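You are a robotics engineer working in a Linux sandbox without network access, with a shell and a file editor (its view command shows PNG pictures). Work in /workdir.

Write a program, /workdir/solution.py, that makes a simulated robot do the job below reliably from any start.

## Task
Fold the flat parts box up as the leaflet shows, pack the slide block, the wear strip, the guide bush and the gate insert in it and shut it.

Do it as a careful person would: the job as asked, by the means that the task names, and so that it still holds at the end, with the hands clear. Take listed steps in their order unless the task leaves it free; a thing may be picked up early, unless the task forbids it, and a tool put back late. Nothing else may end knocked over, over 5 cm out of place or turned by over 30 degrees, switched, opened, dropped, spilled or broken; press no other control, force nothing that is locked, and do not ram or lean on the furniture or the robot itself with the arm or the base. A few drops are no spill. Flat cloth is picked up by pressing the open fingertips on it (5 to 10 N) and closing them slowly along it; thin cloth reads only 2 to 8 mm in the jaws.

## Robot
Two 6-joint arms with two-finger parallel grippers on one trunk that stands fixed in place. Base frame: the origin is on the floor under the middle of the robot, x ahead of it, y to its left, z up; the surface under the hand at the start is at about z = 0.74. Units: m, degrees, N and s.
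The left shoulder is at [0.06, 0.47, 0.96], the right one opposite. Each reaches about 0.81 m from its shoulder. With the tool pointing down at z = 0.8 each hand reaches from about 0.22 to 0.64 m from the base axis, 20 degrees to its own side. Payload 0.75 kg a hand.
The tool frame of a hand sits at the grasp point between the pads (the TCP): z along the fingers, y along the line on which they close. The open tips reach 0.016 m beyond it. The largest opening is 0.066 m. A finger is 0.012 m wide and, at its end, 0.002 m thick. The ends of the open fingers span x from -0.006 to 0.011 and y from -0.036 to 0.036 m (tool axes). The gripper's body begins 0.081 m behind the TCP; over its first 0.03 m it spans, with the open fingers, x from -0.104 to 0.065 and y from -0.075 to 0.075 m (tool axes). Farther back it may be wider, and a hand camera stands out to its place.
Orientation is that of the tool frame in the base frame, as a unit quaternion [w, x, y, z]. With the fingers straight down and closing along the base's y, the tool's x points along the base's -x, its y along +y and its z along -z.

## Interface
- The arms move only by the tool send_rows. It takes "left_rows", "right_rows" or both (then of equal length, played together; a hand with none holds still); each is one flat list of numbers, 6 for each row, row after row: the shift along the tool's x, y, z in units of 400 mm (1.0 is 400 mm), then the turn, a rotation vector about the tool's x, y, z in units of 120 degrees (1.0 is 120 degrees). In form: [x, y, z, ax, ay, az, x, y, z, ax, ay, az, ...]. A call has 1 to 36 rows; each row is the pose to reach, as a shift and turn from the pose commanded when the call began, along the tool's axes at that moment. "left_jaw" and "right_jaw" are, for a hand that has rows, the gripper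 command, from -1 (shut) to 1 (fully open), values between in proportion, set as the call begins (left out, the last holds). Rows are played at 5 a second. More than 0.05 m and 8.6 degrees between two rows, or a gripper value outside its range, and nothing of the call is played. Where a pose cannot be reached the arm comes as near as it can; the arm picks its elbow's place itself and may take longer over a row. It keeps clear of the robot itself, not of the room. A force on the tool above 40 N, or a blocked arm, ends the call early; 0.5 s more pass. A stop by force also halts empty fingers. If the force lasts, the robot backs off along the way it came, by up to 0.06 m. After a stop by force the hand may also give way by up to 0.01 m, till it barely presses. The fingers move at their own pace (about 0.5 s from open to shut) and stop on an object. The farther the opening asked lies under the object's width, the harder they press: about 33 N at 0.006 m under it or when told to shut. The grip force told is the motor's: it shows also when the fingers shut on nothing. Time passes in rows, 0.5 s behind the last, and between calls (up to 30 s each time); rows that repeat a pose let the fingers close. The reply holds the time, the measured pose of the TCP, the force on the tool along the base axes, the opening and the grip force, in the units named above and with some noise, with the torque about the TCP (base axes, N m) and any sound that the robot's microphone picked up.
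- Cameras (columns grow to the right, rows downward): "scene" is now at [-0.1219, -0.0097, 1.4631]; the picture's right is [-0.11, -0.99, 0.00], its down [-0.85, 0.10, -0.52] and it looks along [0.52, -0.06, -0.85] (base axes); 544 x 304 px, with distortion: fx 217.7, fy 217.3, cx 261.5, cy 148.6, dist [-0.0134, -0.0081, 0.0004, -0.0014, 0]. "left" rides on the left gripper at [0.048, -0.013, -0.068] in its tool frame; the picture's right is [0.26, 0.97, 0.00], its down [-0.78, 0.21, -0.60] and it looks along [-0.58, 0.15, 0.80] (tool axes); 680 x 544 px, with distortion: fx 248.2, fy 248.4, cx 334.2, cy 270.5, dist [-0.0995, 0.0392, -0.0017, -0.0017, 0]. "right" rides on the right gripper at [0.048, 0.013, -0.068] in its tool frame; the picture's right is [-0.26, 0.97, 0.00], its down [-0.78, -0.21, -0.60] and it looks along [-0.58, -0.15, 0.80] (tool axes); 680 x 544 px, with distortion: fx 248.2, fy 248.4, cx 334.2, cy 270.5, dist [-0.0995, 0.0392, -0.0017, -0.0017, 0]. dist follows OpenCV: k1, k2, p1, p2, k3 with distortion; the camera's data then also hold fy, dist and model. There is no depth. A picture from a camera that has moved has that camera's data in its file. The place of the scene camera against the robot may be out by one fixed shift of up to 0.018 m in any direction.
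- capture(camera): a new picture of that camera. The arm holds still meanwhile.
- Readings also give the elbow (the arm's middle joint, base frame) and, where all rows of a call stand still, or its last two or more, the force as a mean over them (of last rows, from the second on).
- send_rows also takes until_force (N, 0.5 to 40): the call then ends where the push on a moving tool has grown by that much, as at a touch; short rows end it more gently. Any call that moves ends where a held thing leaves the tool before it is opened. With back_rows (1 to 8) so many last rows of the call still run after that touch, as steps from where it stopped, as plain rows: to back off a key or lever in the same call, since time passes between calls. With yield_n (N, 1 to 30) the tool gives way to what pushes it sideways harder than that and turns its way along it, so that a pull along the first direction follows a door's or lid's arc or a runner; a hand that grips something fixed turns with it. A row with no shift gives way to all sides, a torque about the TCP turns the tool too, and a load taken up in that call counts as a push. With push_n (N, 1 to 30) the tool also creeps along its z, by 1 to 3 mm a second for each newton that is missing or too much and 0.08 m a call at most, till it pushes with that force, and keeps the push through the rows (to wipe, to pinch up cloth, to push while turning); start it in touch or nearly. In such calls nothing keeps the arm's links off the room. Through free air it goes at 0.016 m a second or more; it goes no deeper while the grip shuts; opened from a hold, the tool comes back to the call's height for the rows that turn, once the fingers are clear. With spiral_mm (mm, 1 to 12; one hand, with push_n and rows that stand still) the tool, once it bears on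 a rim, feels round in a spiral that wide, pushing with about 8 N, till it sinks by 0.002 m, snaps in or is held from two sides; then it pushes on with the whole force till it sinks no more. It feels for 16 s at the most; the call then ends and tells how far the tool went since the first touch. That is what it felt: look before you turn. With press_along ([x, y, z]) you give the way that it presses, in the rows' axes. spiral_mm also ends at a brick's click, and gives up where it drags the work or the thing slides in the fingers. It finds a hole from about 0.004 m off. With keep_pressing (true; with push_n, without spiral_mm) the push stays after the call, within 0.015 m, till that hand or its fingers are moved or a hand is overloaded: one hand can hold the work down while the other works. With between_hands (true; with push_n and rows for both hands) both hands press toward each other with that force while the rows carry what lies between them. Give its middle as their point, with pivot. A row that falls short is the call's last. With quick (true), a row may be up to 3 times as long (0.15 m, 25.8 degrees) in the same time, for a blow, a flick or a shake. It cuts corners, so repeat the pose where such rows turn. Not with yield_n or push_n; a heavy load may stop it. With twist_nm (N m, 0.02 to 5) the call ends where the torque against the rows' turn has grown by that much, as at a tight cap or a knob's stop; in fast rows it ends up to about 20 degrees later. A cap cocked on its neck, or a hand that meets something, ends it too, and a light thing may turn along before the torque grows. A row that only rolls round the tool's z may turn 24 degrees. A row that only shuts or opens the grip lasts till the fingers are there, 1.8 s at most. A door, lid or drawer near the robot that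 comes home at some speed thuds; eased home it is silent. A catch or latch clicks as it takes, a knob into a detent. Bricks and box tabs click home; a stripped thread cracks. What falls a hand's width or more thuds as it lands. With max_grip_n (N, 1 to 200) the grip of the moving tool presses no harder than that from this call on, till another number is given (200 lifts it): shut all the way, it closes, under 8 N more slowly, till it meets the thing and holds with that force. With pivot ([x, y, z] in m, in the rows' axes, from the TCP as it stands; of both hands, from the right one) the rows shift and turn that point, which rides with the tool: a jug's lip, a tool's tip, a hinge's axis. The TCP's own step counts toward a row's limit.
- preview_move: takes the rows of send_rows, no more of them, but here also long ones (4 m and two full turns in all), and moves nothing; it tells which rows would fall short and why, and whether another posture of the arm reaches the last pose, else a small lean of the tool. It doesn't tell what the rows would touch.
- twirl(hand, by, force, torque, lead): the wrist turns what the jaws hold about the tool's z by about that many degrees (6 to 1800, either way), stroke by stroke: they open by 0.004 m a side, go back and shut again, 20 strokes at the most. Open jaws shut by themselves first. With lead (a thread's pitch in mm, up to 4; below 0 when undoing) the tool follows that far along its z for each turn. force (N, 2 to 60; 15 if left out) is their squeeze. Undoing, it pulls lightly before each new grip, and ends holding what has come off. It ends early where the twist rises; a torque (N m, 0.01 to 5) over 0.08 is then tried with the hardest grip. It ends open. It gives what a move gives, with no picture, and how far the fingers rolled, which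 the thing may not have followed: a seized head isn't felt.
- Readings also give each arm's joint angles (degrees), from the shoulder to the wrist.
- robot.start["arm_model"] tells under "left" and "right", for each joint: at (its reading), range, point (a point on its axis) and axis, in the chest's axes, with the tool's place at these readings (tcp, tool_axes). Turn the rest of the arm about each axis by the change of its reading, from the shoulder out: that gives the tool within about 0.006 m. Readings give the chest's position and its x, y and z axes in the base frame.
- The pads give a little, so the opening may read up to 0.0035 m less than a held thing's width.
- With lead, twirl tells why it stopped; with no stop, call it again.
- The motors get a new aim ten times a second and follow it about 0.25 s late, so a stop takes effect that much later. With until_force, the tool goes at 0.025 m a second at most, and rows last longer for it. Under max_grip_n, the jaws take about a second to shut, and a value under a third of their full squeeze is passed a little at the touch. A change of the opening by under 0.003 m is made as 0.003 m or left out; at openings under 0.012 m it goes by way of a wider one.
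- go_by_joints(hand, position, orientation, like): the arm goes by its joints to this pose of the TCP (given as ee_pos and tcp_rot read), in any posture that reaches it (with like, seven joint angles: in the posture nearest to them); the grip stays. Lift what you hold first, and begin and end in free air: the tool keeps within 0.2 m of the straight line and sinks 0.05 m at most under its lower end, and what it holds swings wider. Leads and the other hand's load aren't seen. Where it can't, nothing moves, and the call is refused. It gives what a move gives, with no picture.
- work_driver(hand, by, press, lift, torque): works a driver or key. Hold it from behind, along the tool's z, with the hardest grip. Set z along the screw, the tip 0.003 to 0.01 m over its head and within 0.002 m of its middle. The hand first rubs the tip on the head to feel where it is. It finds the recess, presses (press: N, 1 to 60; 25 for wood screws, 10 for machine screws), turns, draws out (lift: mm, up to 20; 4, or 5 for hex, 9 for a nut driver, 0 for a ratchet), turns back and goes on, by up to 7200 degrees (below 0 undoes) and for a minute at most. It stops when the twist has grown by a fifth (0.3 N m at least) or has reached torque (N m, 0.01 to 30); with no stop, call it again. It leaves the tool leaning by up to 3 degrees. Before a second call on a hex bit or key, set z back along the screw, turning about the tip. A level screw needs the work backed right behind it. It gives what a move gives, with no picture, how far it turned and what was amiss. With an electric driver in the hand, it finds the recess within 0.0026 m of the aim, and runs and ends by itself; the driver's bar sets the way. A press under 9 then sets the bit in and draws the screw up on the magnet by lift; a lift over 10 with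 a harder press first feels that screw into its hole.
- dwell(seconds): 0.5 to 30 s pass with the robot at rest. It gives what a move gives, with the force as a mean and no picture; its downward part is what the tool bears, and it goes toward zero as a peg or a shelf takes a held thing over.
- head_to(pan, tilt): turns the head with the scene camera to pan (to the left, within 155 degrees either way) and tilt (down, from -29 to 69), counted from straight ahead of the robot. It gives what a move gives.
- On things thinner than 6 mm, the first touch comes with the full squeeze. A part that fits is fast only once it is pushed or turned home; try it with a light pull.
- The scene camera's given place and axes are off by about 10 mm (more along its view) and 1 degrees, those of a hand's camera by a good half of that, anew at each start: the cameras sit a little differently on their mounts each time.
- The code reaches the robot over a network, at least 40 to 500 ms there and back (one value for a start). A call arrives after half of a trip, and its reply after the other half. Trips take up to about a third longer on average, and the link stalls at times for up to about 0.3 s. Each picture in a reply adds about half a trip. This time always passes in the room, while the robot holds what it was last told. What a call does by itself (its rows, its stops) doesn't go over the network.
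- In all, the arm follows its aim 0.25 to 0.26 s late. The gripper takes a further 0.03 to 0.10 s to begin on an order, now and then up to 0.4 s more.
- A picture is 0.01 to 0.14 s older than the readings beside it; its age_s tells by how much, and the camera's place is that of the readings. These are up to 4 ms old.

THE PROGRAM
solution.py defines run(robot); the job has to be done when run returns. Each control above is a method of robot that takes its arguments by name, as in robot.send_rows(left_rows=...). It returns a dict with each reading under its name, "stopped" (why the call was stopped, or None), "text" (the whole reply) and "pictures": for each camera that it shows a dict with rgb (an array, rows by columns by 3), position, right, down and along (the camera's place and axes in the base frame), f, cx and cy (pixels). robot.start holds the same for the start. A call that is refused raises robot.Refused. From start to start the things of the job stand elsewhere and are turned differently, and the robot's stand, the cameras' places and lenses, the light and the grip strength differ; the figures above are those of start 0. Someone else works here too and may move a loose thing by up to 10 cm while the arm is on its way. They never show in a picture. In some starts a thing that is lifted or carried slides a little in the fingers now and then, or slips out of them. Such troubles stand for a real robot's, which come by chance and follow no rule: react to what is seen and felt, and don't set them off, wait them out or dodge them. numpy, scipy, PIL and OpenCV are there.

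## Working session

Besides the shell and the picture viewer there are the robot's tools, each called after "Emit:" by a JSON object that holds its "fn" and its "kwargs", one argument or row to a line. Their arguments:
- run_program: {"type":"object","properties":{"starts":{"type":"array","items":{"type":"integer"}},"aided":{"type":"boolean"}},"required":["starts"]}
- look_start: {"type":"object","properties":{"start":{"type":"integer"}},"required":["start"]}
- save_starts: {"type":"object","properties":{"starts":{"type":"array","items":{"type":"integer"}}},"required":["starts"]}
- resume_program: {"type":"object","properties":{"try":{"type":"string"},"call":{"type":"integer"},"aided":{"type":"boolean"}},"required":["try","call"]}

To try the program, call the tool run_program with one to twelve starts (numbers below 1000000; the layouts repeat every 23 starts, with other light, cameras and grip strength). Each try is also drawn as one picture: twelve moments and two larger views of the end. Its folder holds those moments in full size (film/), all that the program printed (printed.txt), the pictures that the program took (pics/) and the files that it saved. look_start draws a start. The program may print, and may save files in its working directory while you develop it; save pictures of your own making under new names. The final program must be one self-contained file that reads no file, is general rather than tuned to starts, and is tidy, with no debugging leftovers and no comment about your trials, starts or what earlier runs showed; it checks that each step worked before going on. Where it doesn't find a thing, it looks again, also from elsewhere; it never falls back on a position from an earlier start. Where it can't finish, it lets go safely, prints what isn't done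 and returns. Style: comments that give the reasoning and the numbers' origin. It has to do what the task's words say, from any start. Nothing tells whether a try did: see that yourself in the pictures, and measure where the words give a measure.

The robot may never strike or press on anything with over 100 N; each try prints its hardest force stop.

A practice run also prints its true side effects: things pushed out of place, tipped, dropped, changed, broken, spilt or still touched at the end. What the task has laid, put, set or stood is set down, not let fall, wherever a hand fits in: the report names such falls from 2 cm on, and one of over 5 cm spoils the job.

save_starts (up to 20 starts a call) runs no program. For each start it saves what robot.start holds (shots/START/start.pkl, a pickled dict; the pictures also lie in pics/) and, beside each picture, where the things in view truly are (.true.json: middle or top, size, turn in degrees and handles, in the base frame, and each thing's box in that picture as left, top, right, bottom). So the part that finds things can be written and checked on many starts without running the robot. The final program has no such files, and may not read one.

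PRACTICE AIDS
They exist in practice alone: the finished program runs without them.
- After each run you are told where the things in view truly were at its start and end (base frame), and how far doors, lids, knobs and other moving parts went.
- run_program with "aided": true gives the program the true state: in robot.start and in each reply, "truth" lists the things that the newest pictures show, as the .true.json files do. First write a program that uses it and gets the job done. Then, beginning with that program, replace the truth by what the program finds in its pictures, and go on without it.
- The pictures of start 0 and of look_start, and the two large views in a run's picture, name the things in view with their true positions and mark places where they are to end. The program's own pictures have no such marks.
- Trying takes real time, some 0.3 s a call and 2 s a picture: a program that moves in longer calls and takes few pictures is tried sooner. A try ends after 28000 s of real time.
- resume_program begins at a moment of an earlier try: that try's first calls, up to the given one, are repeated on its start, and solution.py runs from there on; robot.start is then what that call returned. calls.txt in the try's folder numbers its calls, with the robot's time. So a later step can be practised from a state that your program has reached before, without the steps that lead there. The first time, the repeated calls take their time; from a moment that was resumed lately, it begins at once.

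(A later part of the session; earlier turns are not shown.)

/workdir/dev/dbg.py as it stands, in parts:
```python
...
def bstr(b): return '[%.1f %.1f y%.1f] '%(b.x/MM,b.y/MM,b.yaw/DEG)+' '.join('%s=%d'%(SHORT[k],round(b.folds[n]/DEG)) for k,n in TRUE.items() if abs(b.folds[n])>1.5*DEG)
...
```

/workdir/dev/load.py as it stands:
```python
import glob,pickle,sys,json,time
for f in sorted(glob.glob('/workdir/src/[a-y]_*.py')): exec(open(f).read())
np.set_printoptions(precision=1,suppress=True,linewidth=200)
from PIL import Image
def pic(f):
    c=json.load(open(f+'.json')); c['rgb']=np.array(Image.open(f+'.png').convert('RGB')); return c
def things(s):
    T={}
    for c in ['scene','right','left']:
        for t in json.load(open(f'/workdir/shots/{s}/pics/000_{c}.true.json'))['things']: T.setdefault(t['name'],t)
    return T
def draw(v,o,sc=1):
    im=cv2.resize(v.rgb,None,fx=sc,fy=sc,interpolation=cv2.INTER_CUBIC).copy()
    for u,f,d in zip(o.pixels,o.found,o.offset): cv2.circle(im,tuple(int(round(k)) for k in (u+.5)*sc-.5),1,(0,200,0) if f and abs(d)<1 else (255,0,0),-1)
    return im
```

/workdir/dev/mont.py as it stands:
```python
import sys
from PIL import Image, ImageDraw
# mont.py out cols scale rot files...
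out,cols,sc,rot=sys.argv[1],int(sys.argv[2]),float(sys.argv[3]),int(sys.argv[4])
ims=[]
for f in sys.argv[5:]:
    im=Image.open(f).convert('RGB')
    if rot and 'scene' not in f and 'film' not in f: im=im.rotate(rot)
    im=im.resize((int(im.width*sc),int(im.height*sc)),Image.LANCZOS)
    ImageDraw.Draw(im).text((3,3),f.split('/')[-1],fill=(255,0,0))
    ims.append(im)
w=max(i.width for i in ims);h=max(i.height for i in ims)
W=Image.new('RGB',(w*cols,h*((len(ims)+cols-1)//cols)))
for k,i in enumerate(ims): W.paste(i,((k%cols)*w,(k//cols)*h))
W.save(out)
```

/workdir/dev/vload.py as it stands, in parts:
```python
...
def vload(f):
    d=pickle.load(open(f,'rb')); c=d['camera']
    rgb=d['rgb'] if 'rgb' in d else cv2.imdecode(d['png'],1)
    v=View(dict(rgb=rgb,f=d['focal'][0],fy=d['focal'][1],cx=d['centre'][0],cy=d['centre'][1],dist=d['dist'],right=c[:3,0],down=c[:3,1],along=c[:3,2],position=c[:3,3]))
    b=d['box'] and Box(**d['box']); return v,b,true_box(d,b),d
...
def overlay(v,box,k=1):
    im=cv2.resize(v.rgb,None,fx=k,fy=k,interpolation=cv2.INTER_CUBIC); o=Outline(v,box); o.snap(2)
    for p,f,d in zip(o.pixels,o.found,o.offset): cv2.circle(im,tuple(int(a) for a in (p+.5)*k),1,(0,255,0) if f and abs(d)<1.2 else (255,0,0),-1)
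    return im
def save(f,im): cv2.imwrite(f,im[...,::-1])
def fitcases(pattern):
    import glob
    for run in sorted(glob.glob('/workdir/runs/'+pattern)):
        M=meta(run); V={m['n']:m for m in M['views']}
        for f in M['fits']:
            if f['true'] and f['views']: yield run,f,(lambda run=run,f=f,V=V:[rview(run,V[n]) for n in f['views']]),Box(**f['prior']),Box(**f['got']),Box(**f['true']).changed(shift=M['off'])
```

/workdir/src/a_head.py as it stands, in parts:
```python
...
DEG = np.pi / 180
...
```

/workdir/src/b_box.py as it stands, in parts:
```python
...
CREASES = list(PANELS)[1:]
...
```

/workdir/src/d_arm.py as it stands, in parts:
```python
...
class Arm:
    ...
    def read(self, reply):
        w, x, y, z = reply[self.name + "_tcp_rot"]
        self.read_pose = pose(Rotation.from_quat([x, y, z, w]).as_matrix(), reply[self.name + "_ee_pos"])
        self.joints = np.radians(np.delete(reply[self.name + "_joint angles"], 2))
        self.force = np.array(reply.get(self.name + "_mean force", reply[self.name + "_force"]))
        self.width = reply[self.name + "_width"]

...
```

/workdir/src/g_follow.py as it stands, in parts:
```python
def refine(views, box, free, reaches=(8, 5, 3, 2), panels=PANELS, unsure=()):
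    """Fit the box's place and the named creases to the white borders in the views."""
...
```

```bash
cd /workdir; dev/show.py 75:6,9,5,20,4,22,15 17 17 | cut -c1-170; grep -h "MISHAP\|STOP\|REFUSED" runs/075_start{4,22,20,5,6,9,15}/log.txt | cut -c1-150 | sort | uniq -c | sort -rn | head -30
```

```text
== 075_start15
STEP 17 shut the lid call 929 t=1568 real 3109
 seen 936 fit 0.34 err -18 -9 0 WRONG | [328 -95 y-155]
 seen 939 fit 0.39 err -12 -7 0 WRONG | [328 -95 y-155]
 search 0.41
 seen 950 fit 0.09 err 99 -207 180 WRONG | [328 -95 y-155]
 search 0.42
 seen 961 fit 0.09 doubt 8 err 70 -189 -175 FW+16 WT-30 IW-30 BW-10 FLAP+30 RS-24 RFE+5 RBE-28 RW-32 LS-27 LFE+7 LBE+28 LW-28 WRONG | [328 -95 y-155]
GAVE UP shut the lid the box cannot be made out
END FAILED t=1634 real 3244 [333 -101 741 y-155 t0] RS=89 BW=37 RBE=85 LBE=86 FLAP=58 RW=96 LW=91
== 075_start20
STEP 17 shut the lid call 1092 t=1475 real 2962
 seen 1099 fit 0.82 err 1 -1 0 WT-4 IW+3 | [330 -96 y-156]
 shut
 seen 1102 fit 0.80 err 0 -1 0 WT-4 IW+3 | [330 -96 y-156]
 [329 -96 741 y-156 t0] BW=90 LBE=90 LID=52 [-3 2 -0]
 pinch [329 -96 741 y-156 t0] LID=56 FLAP=67 [1 -1 -1] 48.9
 pinch [329 -96 741 y-156 t0] LID=61 FLAP=74 [1 -2 -2] 45.1
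 pinch [329 -96 741 y-156 t0] LID=68 FLAP=78 [2 -3 -2] 40.2
 pinch [329 -96 741 y-156 t0] FLAP=87 [3. -5 -3] 34.6
 [329 -96 741 y-156 t0] LID=73 FLAP=90 [3 -4 -3] [-5 -8 2]
 [329 -96 741 y-156 t0] LID=77 [4. -4 -4] [-5 -10 5. ]
 [329 -98 741 y-155 t0] LID=80 FLAP=93 [2 -3 -2] [-1 -1. 2]
 [329 -98 741 y-155 t0] LID=93 FLAP=87 [0 -1 -3]
 seen 1136 fit 0.96 doubt 5 err 1 -1 -0 WT-4 FLAP-29 RBE-4 LS+3 WRONG | [330 -98 y-155] BW=87 RBE=90
 CHEAT fit 0.97
END DONE t=1547 real 3149 [329 -98 741 y-155 t0] RS=89 BW=87 WT=84 RBE=90 LBE=89 LID=93 RW=92
== 075_start22
STEP 17 shut the lid call 935 t=1226 real 2461
 shut
 [336 -97 741 y-155 t0] BW=90 LBE=90 LID=52 [-2 1 -1]
 pinch [336 -97 741 y-155 t0] LID=56 FLAP=67 [1 -3. -0] 48.6
 pinch [336 -97 741 y-155 t0] LID=60 FLAP=74 [3 -3 -1. ] 45.1
 pinch [336 -97 741 y-155 t0] LID=68 FLAP=78 [3 -3 -0] 40.3
 pinch [336 -97 741 y-155 t0] LID=70 FLAP=87 [4 -5. -1] 34.7
 [336 -97 741 y-155 t0] LID=74 FLAP=89 [5 -4 -1] [-5 -11 1]
 [336 -97 741 y-155 t0] LID=77 [5 -4 -4] [-7 -13 8]
 [336 -97 741 y-155 t0] LID=81 FLAP=93 [4 -4. -1] [-1 -1 3]
 [336 -97 741 y-155 t0] LID=93 FLAP=87 [2 -1 -3]
 seen 983 fit 0.52 doubt 5 err 10 -11 0 BW-42 LID-36 FLAP-29 RBE-5 LBE-5 WRONG | [330 -95 y-155] BW=87 RBE=90
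 seen 986 fit 0.68 doubt 3 err 9 -10 0 LID-12 RBE-5 LBE-5 WRONG | [330 -95 y-155]
 CHEAT fit 0.95
END DONE t=1325 real 2664 [336 -97 741 y-155 t0] RS=89 BW=87 WT=80 RBE=90 LBE=90 LID=93 RW=92
== 075_start4
STEP 17 shut the lid call 955 t=1375 real 2972
 shut
 [333 -96 741 y-155 t0] BW=90 LBE=90 LID=52 [-2. 1 -1]
 pinch [333 -96 741 y-155 t0] LS=90 LID=56 FLAP=68 [2 -2. -1] 48.6
 pinch [333 -96 741 y-155 t0] LID=62 FLAP=73 [3 -2 -1] 44.8
 pinch [333 -96 741 y-155 t0] LID=68 FLAP=79 [3 -2 -1] 40.8
 pinch [333 -97 741 y-155 t0] LID=70 FLAP=92 [4 -2 -1] 35.9
 [333 -97 741 y-155 t0] LID=75 RW=92 [5. -3 -0] [-5 -10 1]
 [333 -97 741 y-155 t0] LID=77 [5 -3 -4] [-6 -12 7]
 STOP 1, the hardest at 45 N / stopped in row 3 (right hand): the held thing left the tool; 
 MISHAP stopped in row 3 (right hand): the held thing left the tool; 
 seen 1000 fit 0.97 doubt 2 err 1 -0 0 FLAP-6 RBE-4 | [329 -97 y-156] BW=86 RBE=89 LID=82
 slide to [315 -130 y-155] R
 seen 1003 fit 0.94 err 1 -1 0 FLAP-6 RBE-4 | [329 -97 y-156]
 grip 1.9 [-5.2 -7.8 -19.8] seen 1019 fit 0.76 err -1 -1 -0 LID-11 RBE-4 WRONG | [295.8 -132.2 y-158.0] BW=88 LID=94 FLAP=85
 CHEAT fit 0.91
 slide to [330 -205 y-155] R
 seen 1022 fit 0.90 err -0 -1 -0 RS+5 | [295 -132 y-158]
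 grip 1.9 [-4.2 -10.1 -19.3] seen 1038 fit 0.90 err 1 -2 0 RS+5 | [308.8 -203.2 y-161.0]
 shut
 REFUSED go_by_joints it found no way there; nothing moved
 MISHAP refused: it found no way there; nothing moved
 seen 1043 fit 0.81 doubt 5 err 5 -17 0 RS+3 LS+3 WRONG | [308 -203 y-161] WT=78 IW=101
 CHEAT fit 0.95
END DONE t=1533 real 3362 [311 -202 741 y-161 t0] RS=90 LS=90 BW=88 WT=78 RBE=89 LBE=89 LID=95 RW=92 LW=92
== 075_start5
STEP 17 shut the lid call 1016 t=1462 real 2629
 seen 1023 fit 0.40 err -22 -1 -0 WRONG | [316 -132 y-174]
 shut
 [311 -133 741 y-174 t0] BW=90 LID=53 [-2 -1 -1]
 pinch [311 -133 741 y-174 t0] LID=58 FLAP=68 [-0 -2 -0] 48.8
 pinch [311 -133 741 y-174 t0] LID=64 FLAP=72 [0 -2 -0] 44.9
 pinch [311 -133 741 y-174 t0] LID=68 FLAP=81 [1 -3 -1] 40.2
 pinch [311 -133 741 y-174 t0] FLAP=94 [2 -3 -1] 34.5
 [311 -133 741 y-174 t0] LID=74 [2 -4 -0] [-5 -9 2]
 [311 -133 741 y-174 t0] LID=79 FLAP=96 [2 -4 -0] [-5 -9 3]
 [311 -134 741 y-174 t0] LID=82 [2 -4 0] [-5 -9 3]
 [311 -135 741 y-174 t0] LID=93 FLAP=87 [0 -3 -4]
 seen 1067 fit 0.89 doubt 8 err -0 -1 0 LID+5 FLAP-29 RBE-5 LBE-4 WRONG | [316 -133 y-174] BW=88 RBE=90 LBE=90
 CHEAT fit 0.99
END DONE t=1552 real 2834 [311 -134 741 y-174 t0] RS=89 LS=89 BW=88 WT=80 RBE=90 LBE=90 LID=93 RW=93 LW=94
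== 075_start6
STEP 17 shut the lid call 913 t=1278 real 2397
 shut
 [328 -115 741 y-156 t0] BW=90 LBE=90 LID=52 [-2 0 0]
 pinch [328 -114 741 y-156 t0] LID=56 FLAP=66 [1 -2 -1] 48.4
 pinch [328 -114 741 y-156 t0] LID=62 FLAP=73 [1 -2. -1] 44.6
 pinch [328 -114 741 y-156 t0] LID=68 FLAP=78 [2 -3 -1] 40.9
 pinch [328 -115 741 y-156 t0] LID=70 FLAP=88 [3. -4 -1] 36.2
 [328 -115 741 y-156 t0] LID=74 FLAP=90 [4 -3 -1] [-6 -10 2]
 [328 -115 741 y-156 t0] LID=77 [4 -3 -4. ] [-6 -12 5]
 [328 -115 741 y-156 t0] [4. -3 -8] [-7 -12 11]
 MISHAP the lid has come down on a wall
 seen 957 fit 0.83 doubt 1 err 1 0 1 | [329 -114 y-156] BW=48 LBE=87 LID=41 FLAP=57
 shut
 [328 -115 741 y-156 t0] BW=82 LID=62 RW=92 [-0 -0 -3]
 pinch [328 -115 741 y-156 t0] LID=64 FLAP=60 RW=89 [0 0 -0] 49.1
 pinch [328 -115 741 y-156 t0] LID=66 FLAP=68 [1 -1. -1] 45.4
 pinch [328 -115 741 y-156 t0] LID=68 FLAP=78 [2 -2 -1. ] 40.7
 pinch [329 -116 741 y-156 t0] FLAP=88 [3 -2 -1] 35.8
 [329 -116 741 y-156 t0] LID=74 FLAP=90 [3 -2 -1] [-5 -9 1]
 [329 -116 741 y-156 t0] LID=77 [3 -2 -4] [-6 -10 5]
 [329 -116 741 y-156 t0] [3 -2 -8] [-7. -12 11]
 MISHAP the lid has come down on a wall
 seen 994 fit 0.31 doubt 5 err -21 -10 1 BW+48 LID+35 FLAP+28 WRONG | [330 -115 y-156] RS=91 BW=48 RBE=88 LID=43 FLAP=57
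 seen 997 fit 0.78 doubt 2 err 1 -1 1 FLAP+29 WRONG | [330 -115 y-156]
 CHEAT fit 0.81
 shut
 [329 -116 741 y-156 t0] BW=83 LID=62 [0 -2 -2]
 pinch [329 -116 741 y-156 t0] LID=64 LW=94 [0 -1 -1] 49.1
 pinch [329 -116 741 y-156 t0] LID=66 FLAP=64 [2. -2 -1. ] 45.4
 pinch [329 -116 741 y-156 t0] LID=68 FLAP=74 [2 -4 -1] 40.5
 pinch [329 -117 741 y-156 t0] LID=70 FLAP=84 [3 -5. -1] 35.6
 [329 -117 741 y-156 t0] LID=75 [3 -5 -0] [-5 -9 2. ]
 [329 -117 741 y-156 t0] [4. -4 -5] [-7 -11 7]
 [329 -117 741 y-156 t0] FLAP=86 [3 -4 -10. ] [-8 -13 14]
 MISHAP the lid has come down on a wall
 seen 1034 fit 0.31 doubt 3 err -20 -8 1 BW+49 LID+37 FLAP+28 WRONG | [330 -116 y-156] BW=48 LID=43 FLAP=57
 seen 1037 fit 0.79 doubt 1 err -0 1 1 | [330 -116 y-156]
GAVE UP shut the lid the lid does not stay shut
END FAILED t=1520 real 2950 [329 -117 741 y-156 t0] RS=91 BW=48 RBE=88 LBE=88 LID=43 FLAP=57 RW=88 LW=93
== 075_start9
STEP 17 shut the lid call 857 t=1267 real 2307
 shut
 [324 -119 741 y-164 t0] BW=90 LBE=90 LID=52 [-3 1 -0]
 pinch [324 -119 741 y-164 t0] LID=57 FLAP=68 [0 -1 -0] 48.6
 pinch [324 -119 741 y-164 t0] LID=64 FLAP=70 [1 -2 -1] 44.9
 pinch [324 -119 741 y-164 t0] LID=68 FLAP=77 [2. -3 -1] 40.9
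 pinch [324 -120 741 y-164 t0] FLAP=88 [2 -4 -1] 35.6
 [324 -120 741 y-164 t0] LID=74 LW=92 [2 -4 -1] [-4 -8 2]
 [324 -120 741 y-164 t0] LID=77 FLAP=90 [2 -4 -4] [-5 -9 7]
 [324 -120 741 y-164 t0] [2 -4 -8] [-6 -12 13]
 MISHAP the lid has come down on a wall
 seen 899 fit 0.80 doubt 1 err 2 -1 -0 | [327 -123 y-164] BW=48 LBE=86 LID=42 FLAP=54
 slide to [300 -100 y-155] R
 seen 902 fit 0.79 err 1 -1 -0 | [328 -123 y-164]
 grip 1.8 [-0.9 0.6 -0.1] seen 915 fit 0.44 err 2 -0 -1 BW+25 LID-8 WRONG | [306.3 -107.5 y-154.0] BW=25 LID=50
 seen 918 fit 0.43 err 1 -1 -1 BW+24 LID-8 WRONG | [306 -107 y-154]
 search 0.39
 seen 929 fit 0.25 err 156 173 -111 BW+24 LID-8 WRONG | [306 -107 y-154]
 search 0.36
 seen 940 fit 0.13 doubt 8 err 160 192 -102 FW+9 WT-7 IW-17 BW+35 LID-10 FLAP+9 RS-10 RFE-5 RBE-25 RW-30 LBE-14 LW+13 WRONG | [306 -107 y-154]
GAVE UP shut the lid the box cannot be made out
END FAILED t=1415 real 2599 [303 -104 741 y-154 t0] RS=89 BW=25 RBE=84 LBE=85 LID=50 FLAP=54 RW=95 LW=92
      4   MISHAP the lid has come down on a wall
      2   MISHAP stopped in row 3 (right hand): the force on the tool passed its limit at 45 N (the readings are from after the stop); the commanded pose is n
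      2   MISHAP stopped in row 3 (right hand): the force on the tool passed its limit at 40 N (the readings are from after the stop); the commanded pose is n
      2   MISHAP stopped in row 1 (left hand): the force on the tool passed its limit at 44 N (the readings are from after the stop); the commanded pose is no
      2    STOP stops so far: 1, the hardest at 45 N / stopped in row 3 (right hand): the force on the tool passed its limit at 45 N (the readings are from af
      1   MISHAP the gate insert is not in the jaws
      1   MISHAP stopped in row 6 (right hand): the force on the tool passed its limit at 40 N (the readings are from after the stop); the commanded pose is n
      1   MISHAP stopped in row 4 (right hand): the force on the tool passed its limit at 44 N (the readings are from after the stop); the commanded pose is n
      1   MISHAP stopped in row 4 (right hand): the force on the tool passed its limit at 43 N (the readings are from after the stop); the commanded pose is n
      1   MISHAP stopped in row 3 (right hand): the held thing left the tool; the commanded pose is now the measured one
      1   MISHAP stopped in row 3 (right hand): the force on the tool passed its limit at 48 N (the readings are from after the stop); the commanded pose is n
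      1   MISHAP stopped in row 1 (left hand): the force on the tool passed its limit at 41 N (the readings are from after the stop); the commanded pose is no
      1   MISHAP stopped in row 1 (left hand): the force on the tool passed its limit at 40 N (the readings are from after the stop); the commanded pose is no
      1   MISHAP refused: it found no way there; nothing moved
      1   MISHAP out of reach
      1    STOP stops so far: 5, the hardest at 44 N / stopped in row 1 (left hand): the force on the tool passed its limit at 44 N (the readings are from aft
      1    STOP stops so far: 4, the hardest at 44 N / stopped in row 1 (left hand): the force on the tool passed its limit at 40 N (the readings are from aft
      1    STOP stops so far: 3, the hardest at 48 N / stopped in row 3 (right hand): the force on the tool passed its limit at 48 N (the readings are from af
      1    STOP stops so far: 3, the hardest at 44 N / stopped in row 1 (left hand): the force on the tool passed its limit at 41 N (the readings are from aft
      1    STOP stops so far: 2, the hardest at 44 N / stopped in row 1 (left hand): the force on the tool passed its limit at 44 N (the readings are from aft
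      1    STOP stops so far: 2, the hardest at 40 N / stopped in row 6 (right hand): the force on the tool passed its limit at 40 N (the readings are from af
      1    STOP stops so far: 2, the hardest at 40 N / stopped in row 3 (right hand): the force on the tool passed its limit at 40 N (the readings are from af
      1    STOP stops so far: 1, the hardest at 45 N / stopped in row 3 (right hand): the held thing left the tool; the commanded pose is now the measured one
      1    STOP stops so far: 1, the hardest at 44 N / stopped in row 4 (right hand): the force on the tool passed its limit at 44 N (the readings are from af
      1    STOP stops so far: 1, the hardest at 43 N / stopped in row 4 (right hand): the force on the tool passed its limit at 43 N (the readings are from af
      1    STOP stops so far: 1, the hardest at 40 N / stopped in row 4 (right hand): the force on the tool passed its limit at 40 N (the readings are from af
      1    STOP stops so far: 1, the hardest at 40 N / stopped in row 3 (right hand): the force on the tool passed its limit at 40 N (the readings are from af
      1    STOP right hand out of reach, approached as far as the arm can: row 6 (row 6: the arm would meet the robot's body; short by 0.015 m and 2.0 degrees
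      1    REFUSED go_by_joints it found no way there; nothing moved
```

```bash
cd /workdir; ls runs/075_start6/pics | grep png | tail -52 | head -22 | tr '\n' ' '; sed -n '921,950p' runs/075_start6/calls.txt | tr '\n' ';'; grep -A16 "^ shut" runs/075_start6/log.txt | head -14 | cut -c1-200
```

```text
698_right.png 701_right.png 704_right.png 726_right.png 730_right.png 733_right.png 736_right.png 745_right.png 748_right.png 752_right.png 766_right.png 769_right.png 772_right.png 785_right.png 789_right.png 792_right.png 802_right.png 805_right.png 808_right.png 817_right.png 819_right.png 821_right.png 921 1289.2 s go_by_joints;922 1290.0 s send_rows;923 1290.2 s capture;924 1293.3 s send_rows;925 1294.1 s send_rows;926 1295.0 s send_rows;927 1295.8 s send_rows;928 1297.6 s send_rows;929 1305.6 s send_rows;930 1307.6 s send_rows;931 1307.7 s capture;932 1309.1 s send_rows;933 1310.5 s send_rows;934 1311.8 s send_rows;935 1313.2 s send_rows;936 1314.7 s send_rows;937 1315.9 s send_rows;938 1316.0 s capture;939 1317.1 s send_rows;940 1317.2 s capture;941 1318.4 s send_rows;942 1318.5 s capture;943 1319.6 s send_rows;944 1319.7 s capture;945 1321.0 s send_rows;946 1321.2 s capture;947 1322.5 s send_rows;948 1322.6 s capture;949 1323.9 s send_rows;950 1324.0 s capture; shut
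  seen 923 fit 0.82 err 1 0 0   | [329.3 -114.8 y-156.0]
     [328 -115 741 y-156 t0] LS=90 BW=90 FW=90 WT=80 IW=99 LBE=90 LID=52 FLAP=56 RW=88 LW=92 [-2.3  0.8  0.4]
     pinch [328 -114 741 y-156 t0] LS=90 FW=90 WT=80 IW=99 RFE=90 LFE=90 LID=56 FLAP=66 RW=88 LW=92 [ 1.3 -2.3 -1.1] 48.4
     pinch [328 -114 741 y-156 t0] LS=90 FW=90 WT=80 IW=99 RFE=90 LFE=90 LID=62 FLAP=73 RW=88 LW=92 [ 1.9 -2.  -1.7] 44.6
     pinch [328 -114 741 y-156 t0] LS=90 FW=90 WT=80 IW=99 RFE=90 LFE=90 LID=68 FLAP=78 RW=88 LW=92 [ 2.3 -3.1 -1.5] 40.9
     pinch [328 -115 741 y-156 t0] LS=90 FW=90 WT=80 IW=99 RFE=90 LFE=90 LID=70 FLAP=88 RW=88 LW=92 [ 3.  -4.1 -1.2] 36.2
     [328 -115 741 y-156 t0] LS=90 FW=90 WT=80 IW=99 RFE=90 LFE=90 LID=74 FLAP=90 RW=88 LW=92 [ 4.7 -3.7 -1.4] [ -6.5 -10.2   2.6]
     [328 -115 741 y-156 t0] LS=90 FW=90 WT=80 IW=99 RFE=90 LFE=90 LID=77 FLAP=90 RW=88 LW=92 [ 4.5 -3.7 -4. ] [ -6.5 -12.1   5.9]
     [328 -115 741 y-156 t0] LS=90 FW=90 WT=80 IW=99 RFE=90 LFE=90 LID=77 FLAP=90 RW=88 LW=92 [ 4.  -3.8 -8.4] [ -7.6 -12.9  11.9]
  MISHAP the lid has come down on a wall
  seen 957 fit 0.83 doubt 1.5 err 1 0 1   | [329.3 -114.8 y-156.0] RS=89 LS=90 BW=48 FW=90 WT=80 IW=99 RBE=86 LBE=87 RFE=90 LFE=90 LID=41 FLAP=57 RW=88 LW=92
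 shut
  seen 960 fit 0.83 err 0 -0 0   | [329.3 -114.8 y-156.0]
```

```bash
cd /workdir; python3 dev/mont.py /tmp/a.png 3 0.9 0 runs/075_start6/pics/{938,944,946,948,950,957}_right.png; ls runs/075_start6/film
```

```text
00_0s.png
01_50s.png
02_96s.png
03_158s.png
04_253s.png
05_391s.png
06_541s.png
07_706s.png
08_879s.png
09_1084s.png
10_1349s.png
11_1521s.pngTraceback (most recent call last):
  File "/workdir/dev/mont.py", line 7, in <module>
    im=Image.open(f).convert('RGB')
       ~~~~~~~~~~^^^
    fp = builtins.open(filename, "rb")
FileNotFoundError: [Errno 2] No such file or directory: 'runs/075_start6/pics/938_right.png'
```

View /tmp/a.png

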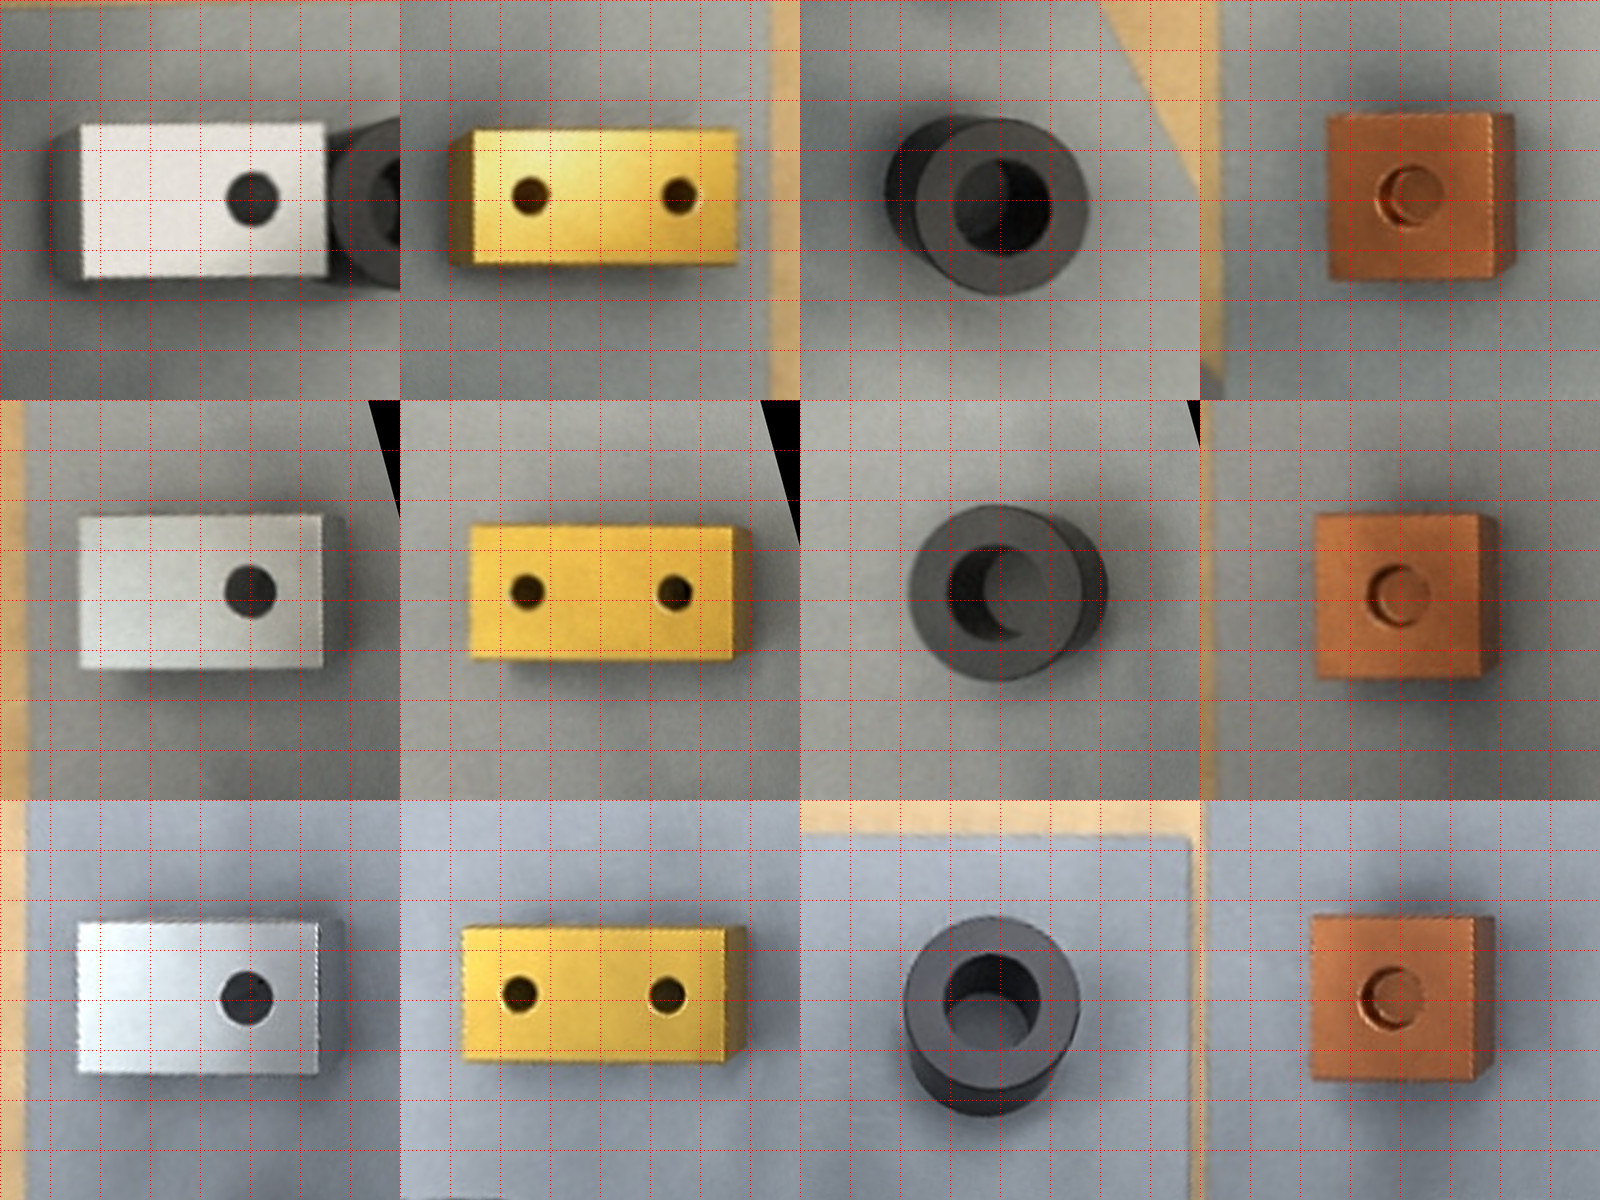

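```bash
cd /workdir; ls runs/075_start6/pics | sort -n | grep png | tail -5; ls runs/075_start6/pics | wc -l; python3 dev/mont.py /tmp/a.png 3 0.9 0 runs/075_start6/v0920.jpg runs/075_start6/v0954.jpg runs/075_start6/v0957.jpg runs/075_start17/v0905.jpg runs/075_start17/v0908.jpg runs/075_start6/film/10_1349s.png && echo ok
```

```text
1088_right.png
1092_right.png
1095_right.png
1098_right.png
1101_scene.png
448
ok
```

View /tmp/a.png

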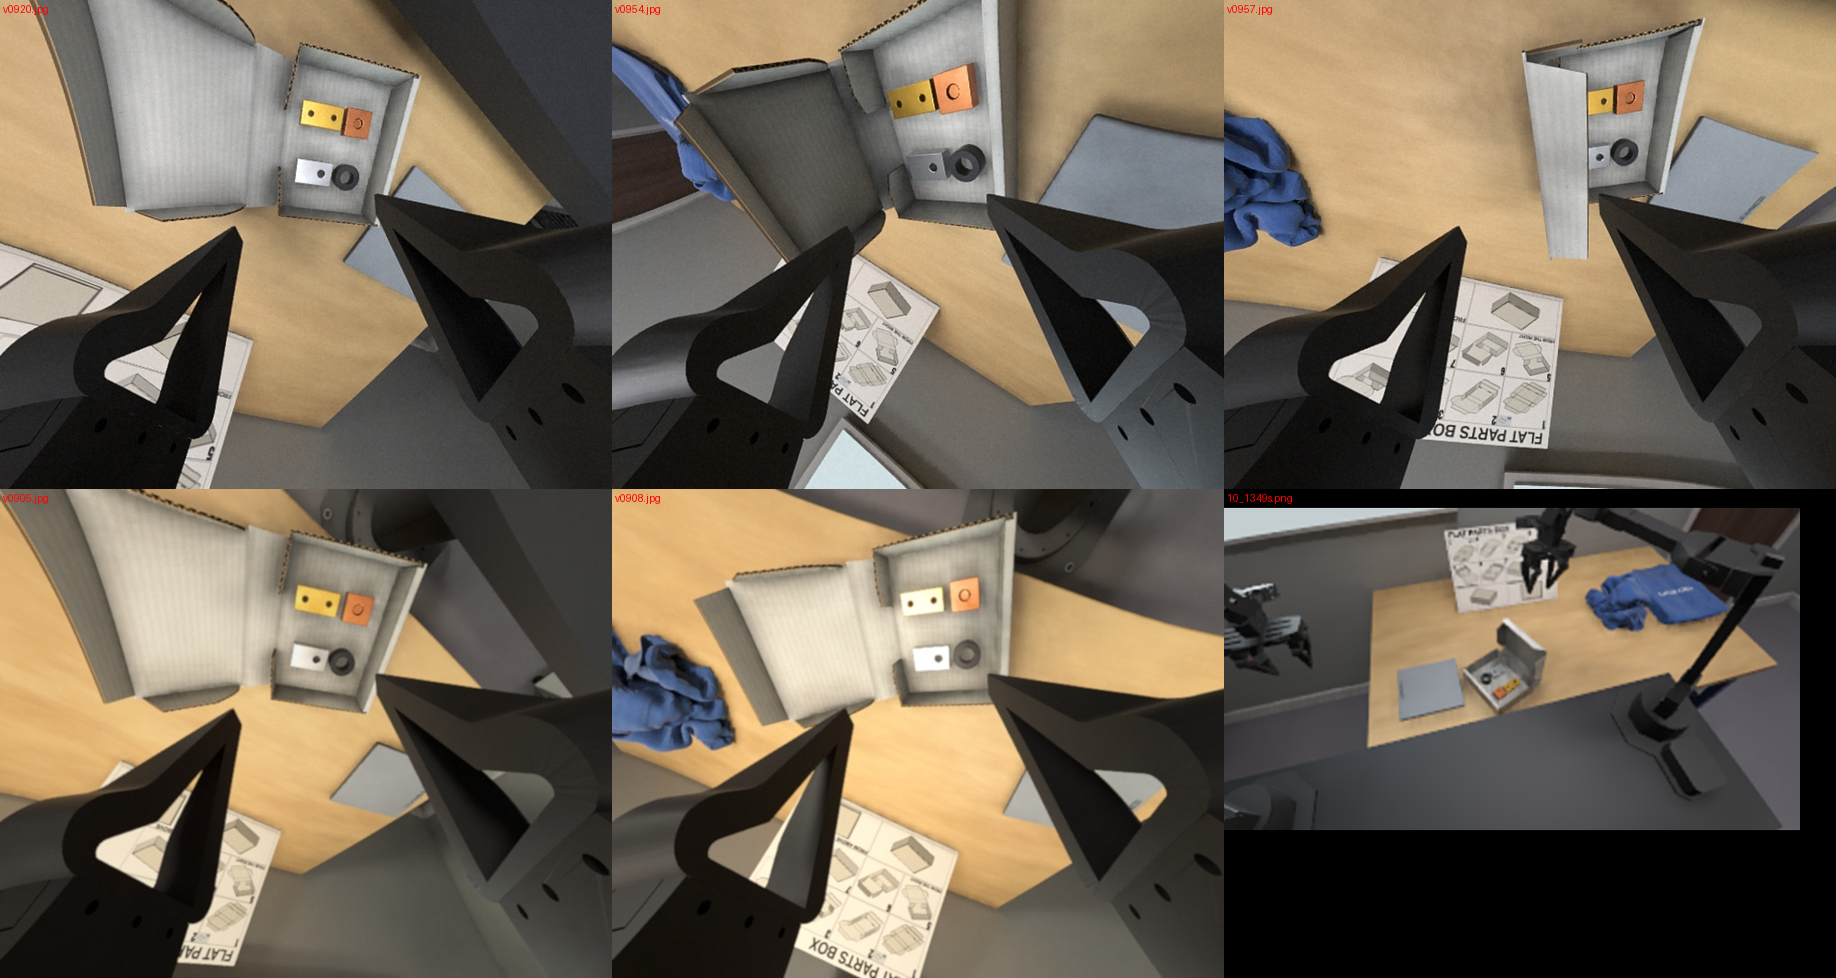

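```bash
cd /workdir; ls runs/075_start6/pics | sort -n | grep png | awk -F_ '$1>975 && $1<1025' | tr '\n' ' '; grep -c capture runs/075_start6/calls.txt; wc -l runs/075_start6/calls.txt
```

```text
976_right.png 979_right.png 982_right.png 990_right.png 997_right.png 999_right.png 1001_right.png 1003_right.png 1005_right.png 1007_right.png 1009_right.png 1013_right.png 1016_right.png 1020_right.png 221
1039 runs/075_start6/calls.txt
```

```bash
cd /workdir; python3 dev/mont.py /tmp/a.png 3 0.9 0 runs/075_start6/pics/{990,997,1003,1005,1007,1009}_right.png && echo ok
```

```text
ok
```

View /tmp/a.png

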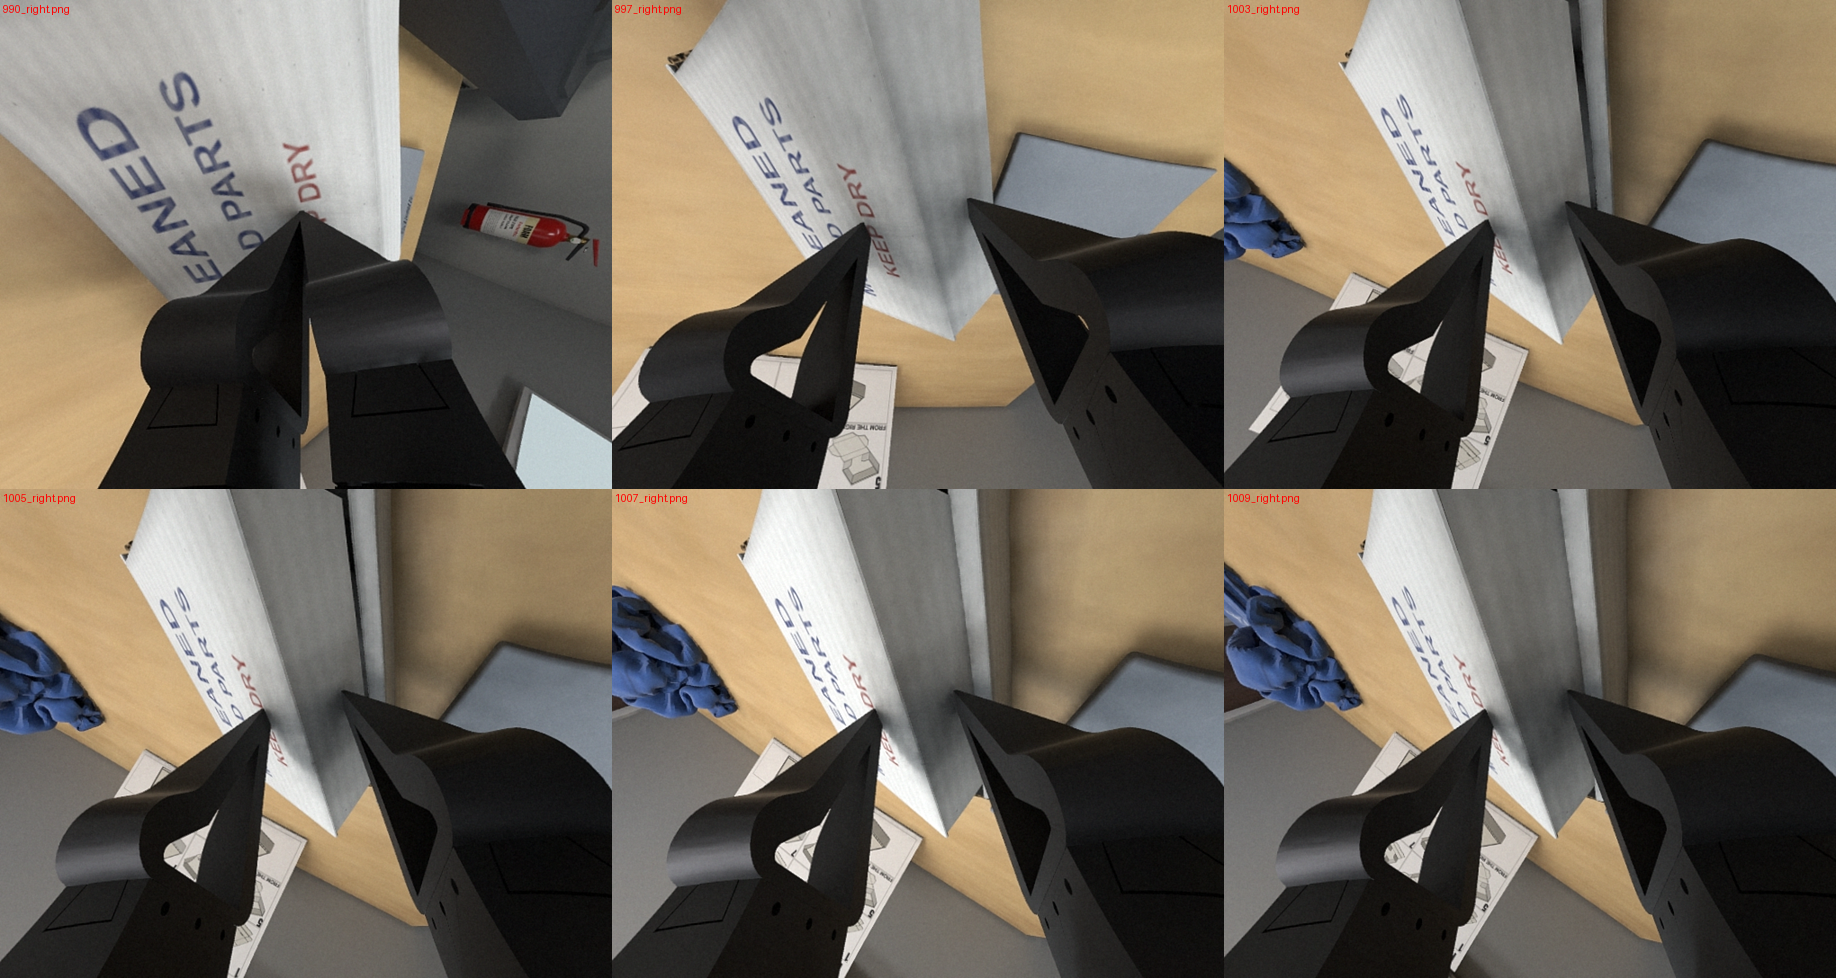

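```bash
cd /workdir; cat dev/ev.py; cat > /tmp/t1.py <<'E'
exec(open('/workdir/dev/vload.py').read())
ims=[]
for run,f,views,prior,got,true in fitcases('075_start17'):
    if f['views'][-1]==908:
        V=views(); print(bstr(prior)); print(bstr(got)); print(bstr(true))
        for b in (prior,got): ims.append(np.hstack([overlay(v,b,2)[:560,:1100] for v in V]))
        r=refine(V,prior,[n for n in CREASES if abs(prior.folds[n])>3*DEG]); print(r.fit,bstr(r))
save('/tmp/a.png',cv2.resize(np.vstack(ims),None,fx=.85,fy=.85,interpolation=cv2.INTER_AREA))
E
python3 /tmp/t1.py
```

```text
exec(open('/workdir/dev/vload.py').read())
import sys
from multiprocessing import Pool
def err(b,t):
    de={n:(b.folds[n]-t.folds[n])/DEG for n in CREASES}
    return '%.0f %.0f %.0f '%((b.x-t.x)/MM,(b.y-t.y)/MM,wrap(b.yaw-t.yaw)/DEG)+' '.join('%s%+d'%(ABB[n],d) for n,d in de.items() if abs(d)>4.5)
C=[c for c in fitcases(sys.argv[1]) if c[1]['unsure'] and np.hypot(c[3].x-c[5].x,c[3].y-c[5].y)<.03]
def one(i):
    run,f,vs,prior,got,true=C[i]; u=dict(f['unsure']); g=[{}]
    if 'top' in u: u={'front':(10,94)}; g=[dict(front=90,top=80,inner=99,left_side=89,right_side=89,left_front_ear=90,right_front_ear=90),dict(front=45,top=10),dict(front=45,top=40)]
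    if 'back' in u: u={'back':(-4,60),'lid':(-10,50)}
    for n in u:
        if u[n]==(-24,4): u[n]=(-16,0)
        if u[n]==(-4,64): u[n]=(-4,50)
    t0=time.time(); vs=vs(); b=max((follow(vs,prior.bent(**x),u,24*MM) for x in g),key=lambda b:b.support)
    e=err(b,true)
    return (time.time()-t0, None if len(e.split())==3 and b.fit>.75 and max(b.doubt[n] for n in u)<3*DEG else '%s %s %s old %.2f %s | new %.2f d%.1f %s'%(run[-8:],f['views'],list(u)[0],f['fit'],err(got,true),b.fit,max(b.doubt[n] for n in u)/DEG,e))
R=Pool(2).map(one,range(len(C))); print(len(R),'mean t',np.mean([r[0] for r in R]))
for r in R:
    if r[1]: print(r[1])
[329.4 -97.7 y-154.9] RS=89 LS=89 BW=35 FW=89 WT=80 IW=99 RBE=84 LBE=85 RFE=90 LFE=90 FLAP=54 RW=93 LW=94
[310.2 -105.3 y-154.7] RS=90 LS=91 BW=35 FW=91 WT=80 IW=99 RBE=85 LBE=85 RFE=90 LFE=90 FLAP=52 RW=93 LW=93
[328.6 -95.9 y-155.0] RS=89 LS=89 BW=35 FW=90 WT=82 IW=97 RBE=84 LBE=85 RFE=90 LFE=90 FLAP=53 RW=93 LW=93
0.654485049833887 [328.6 -98.0 y-154.8] RS=89 LS=90 BW=34 FW=90 WT=80 IW=99 RBE=85 LBE=85 RFE=90 LFE=90 FLAP=54 RW=93 LW=94
```

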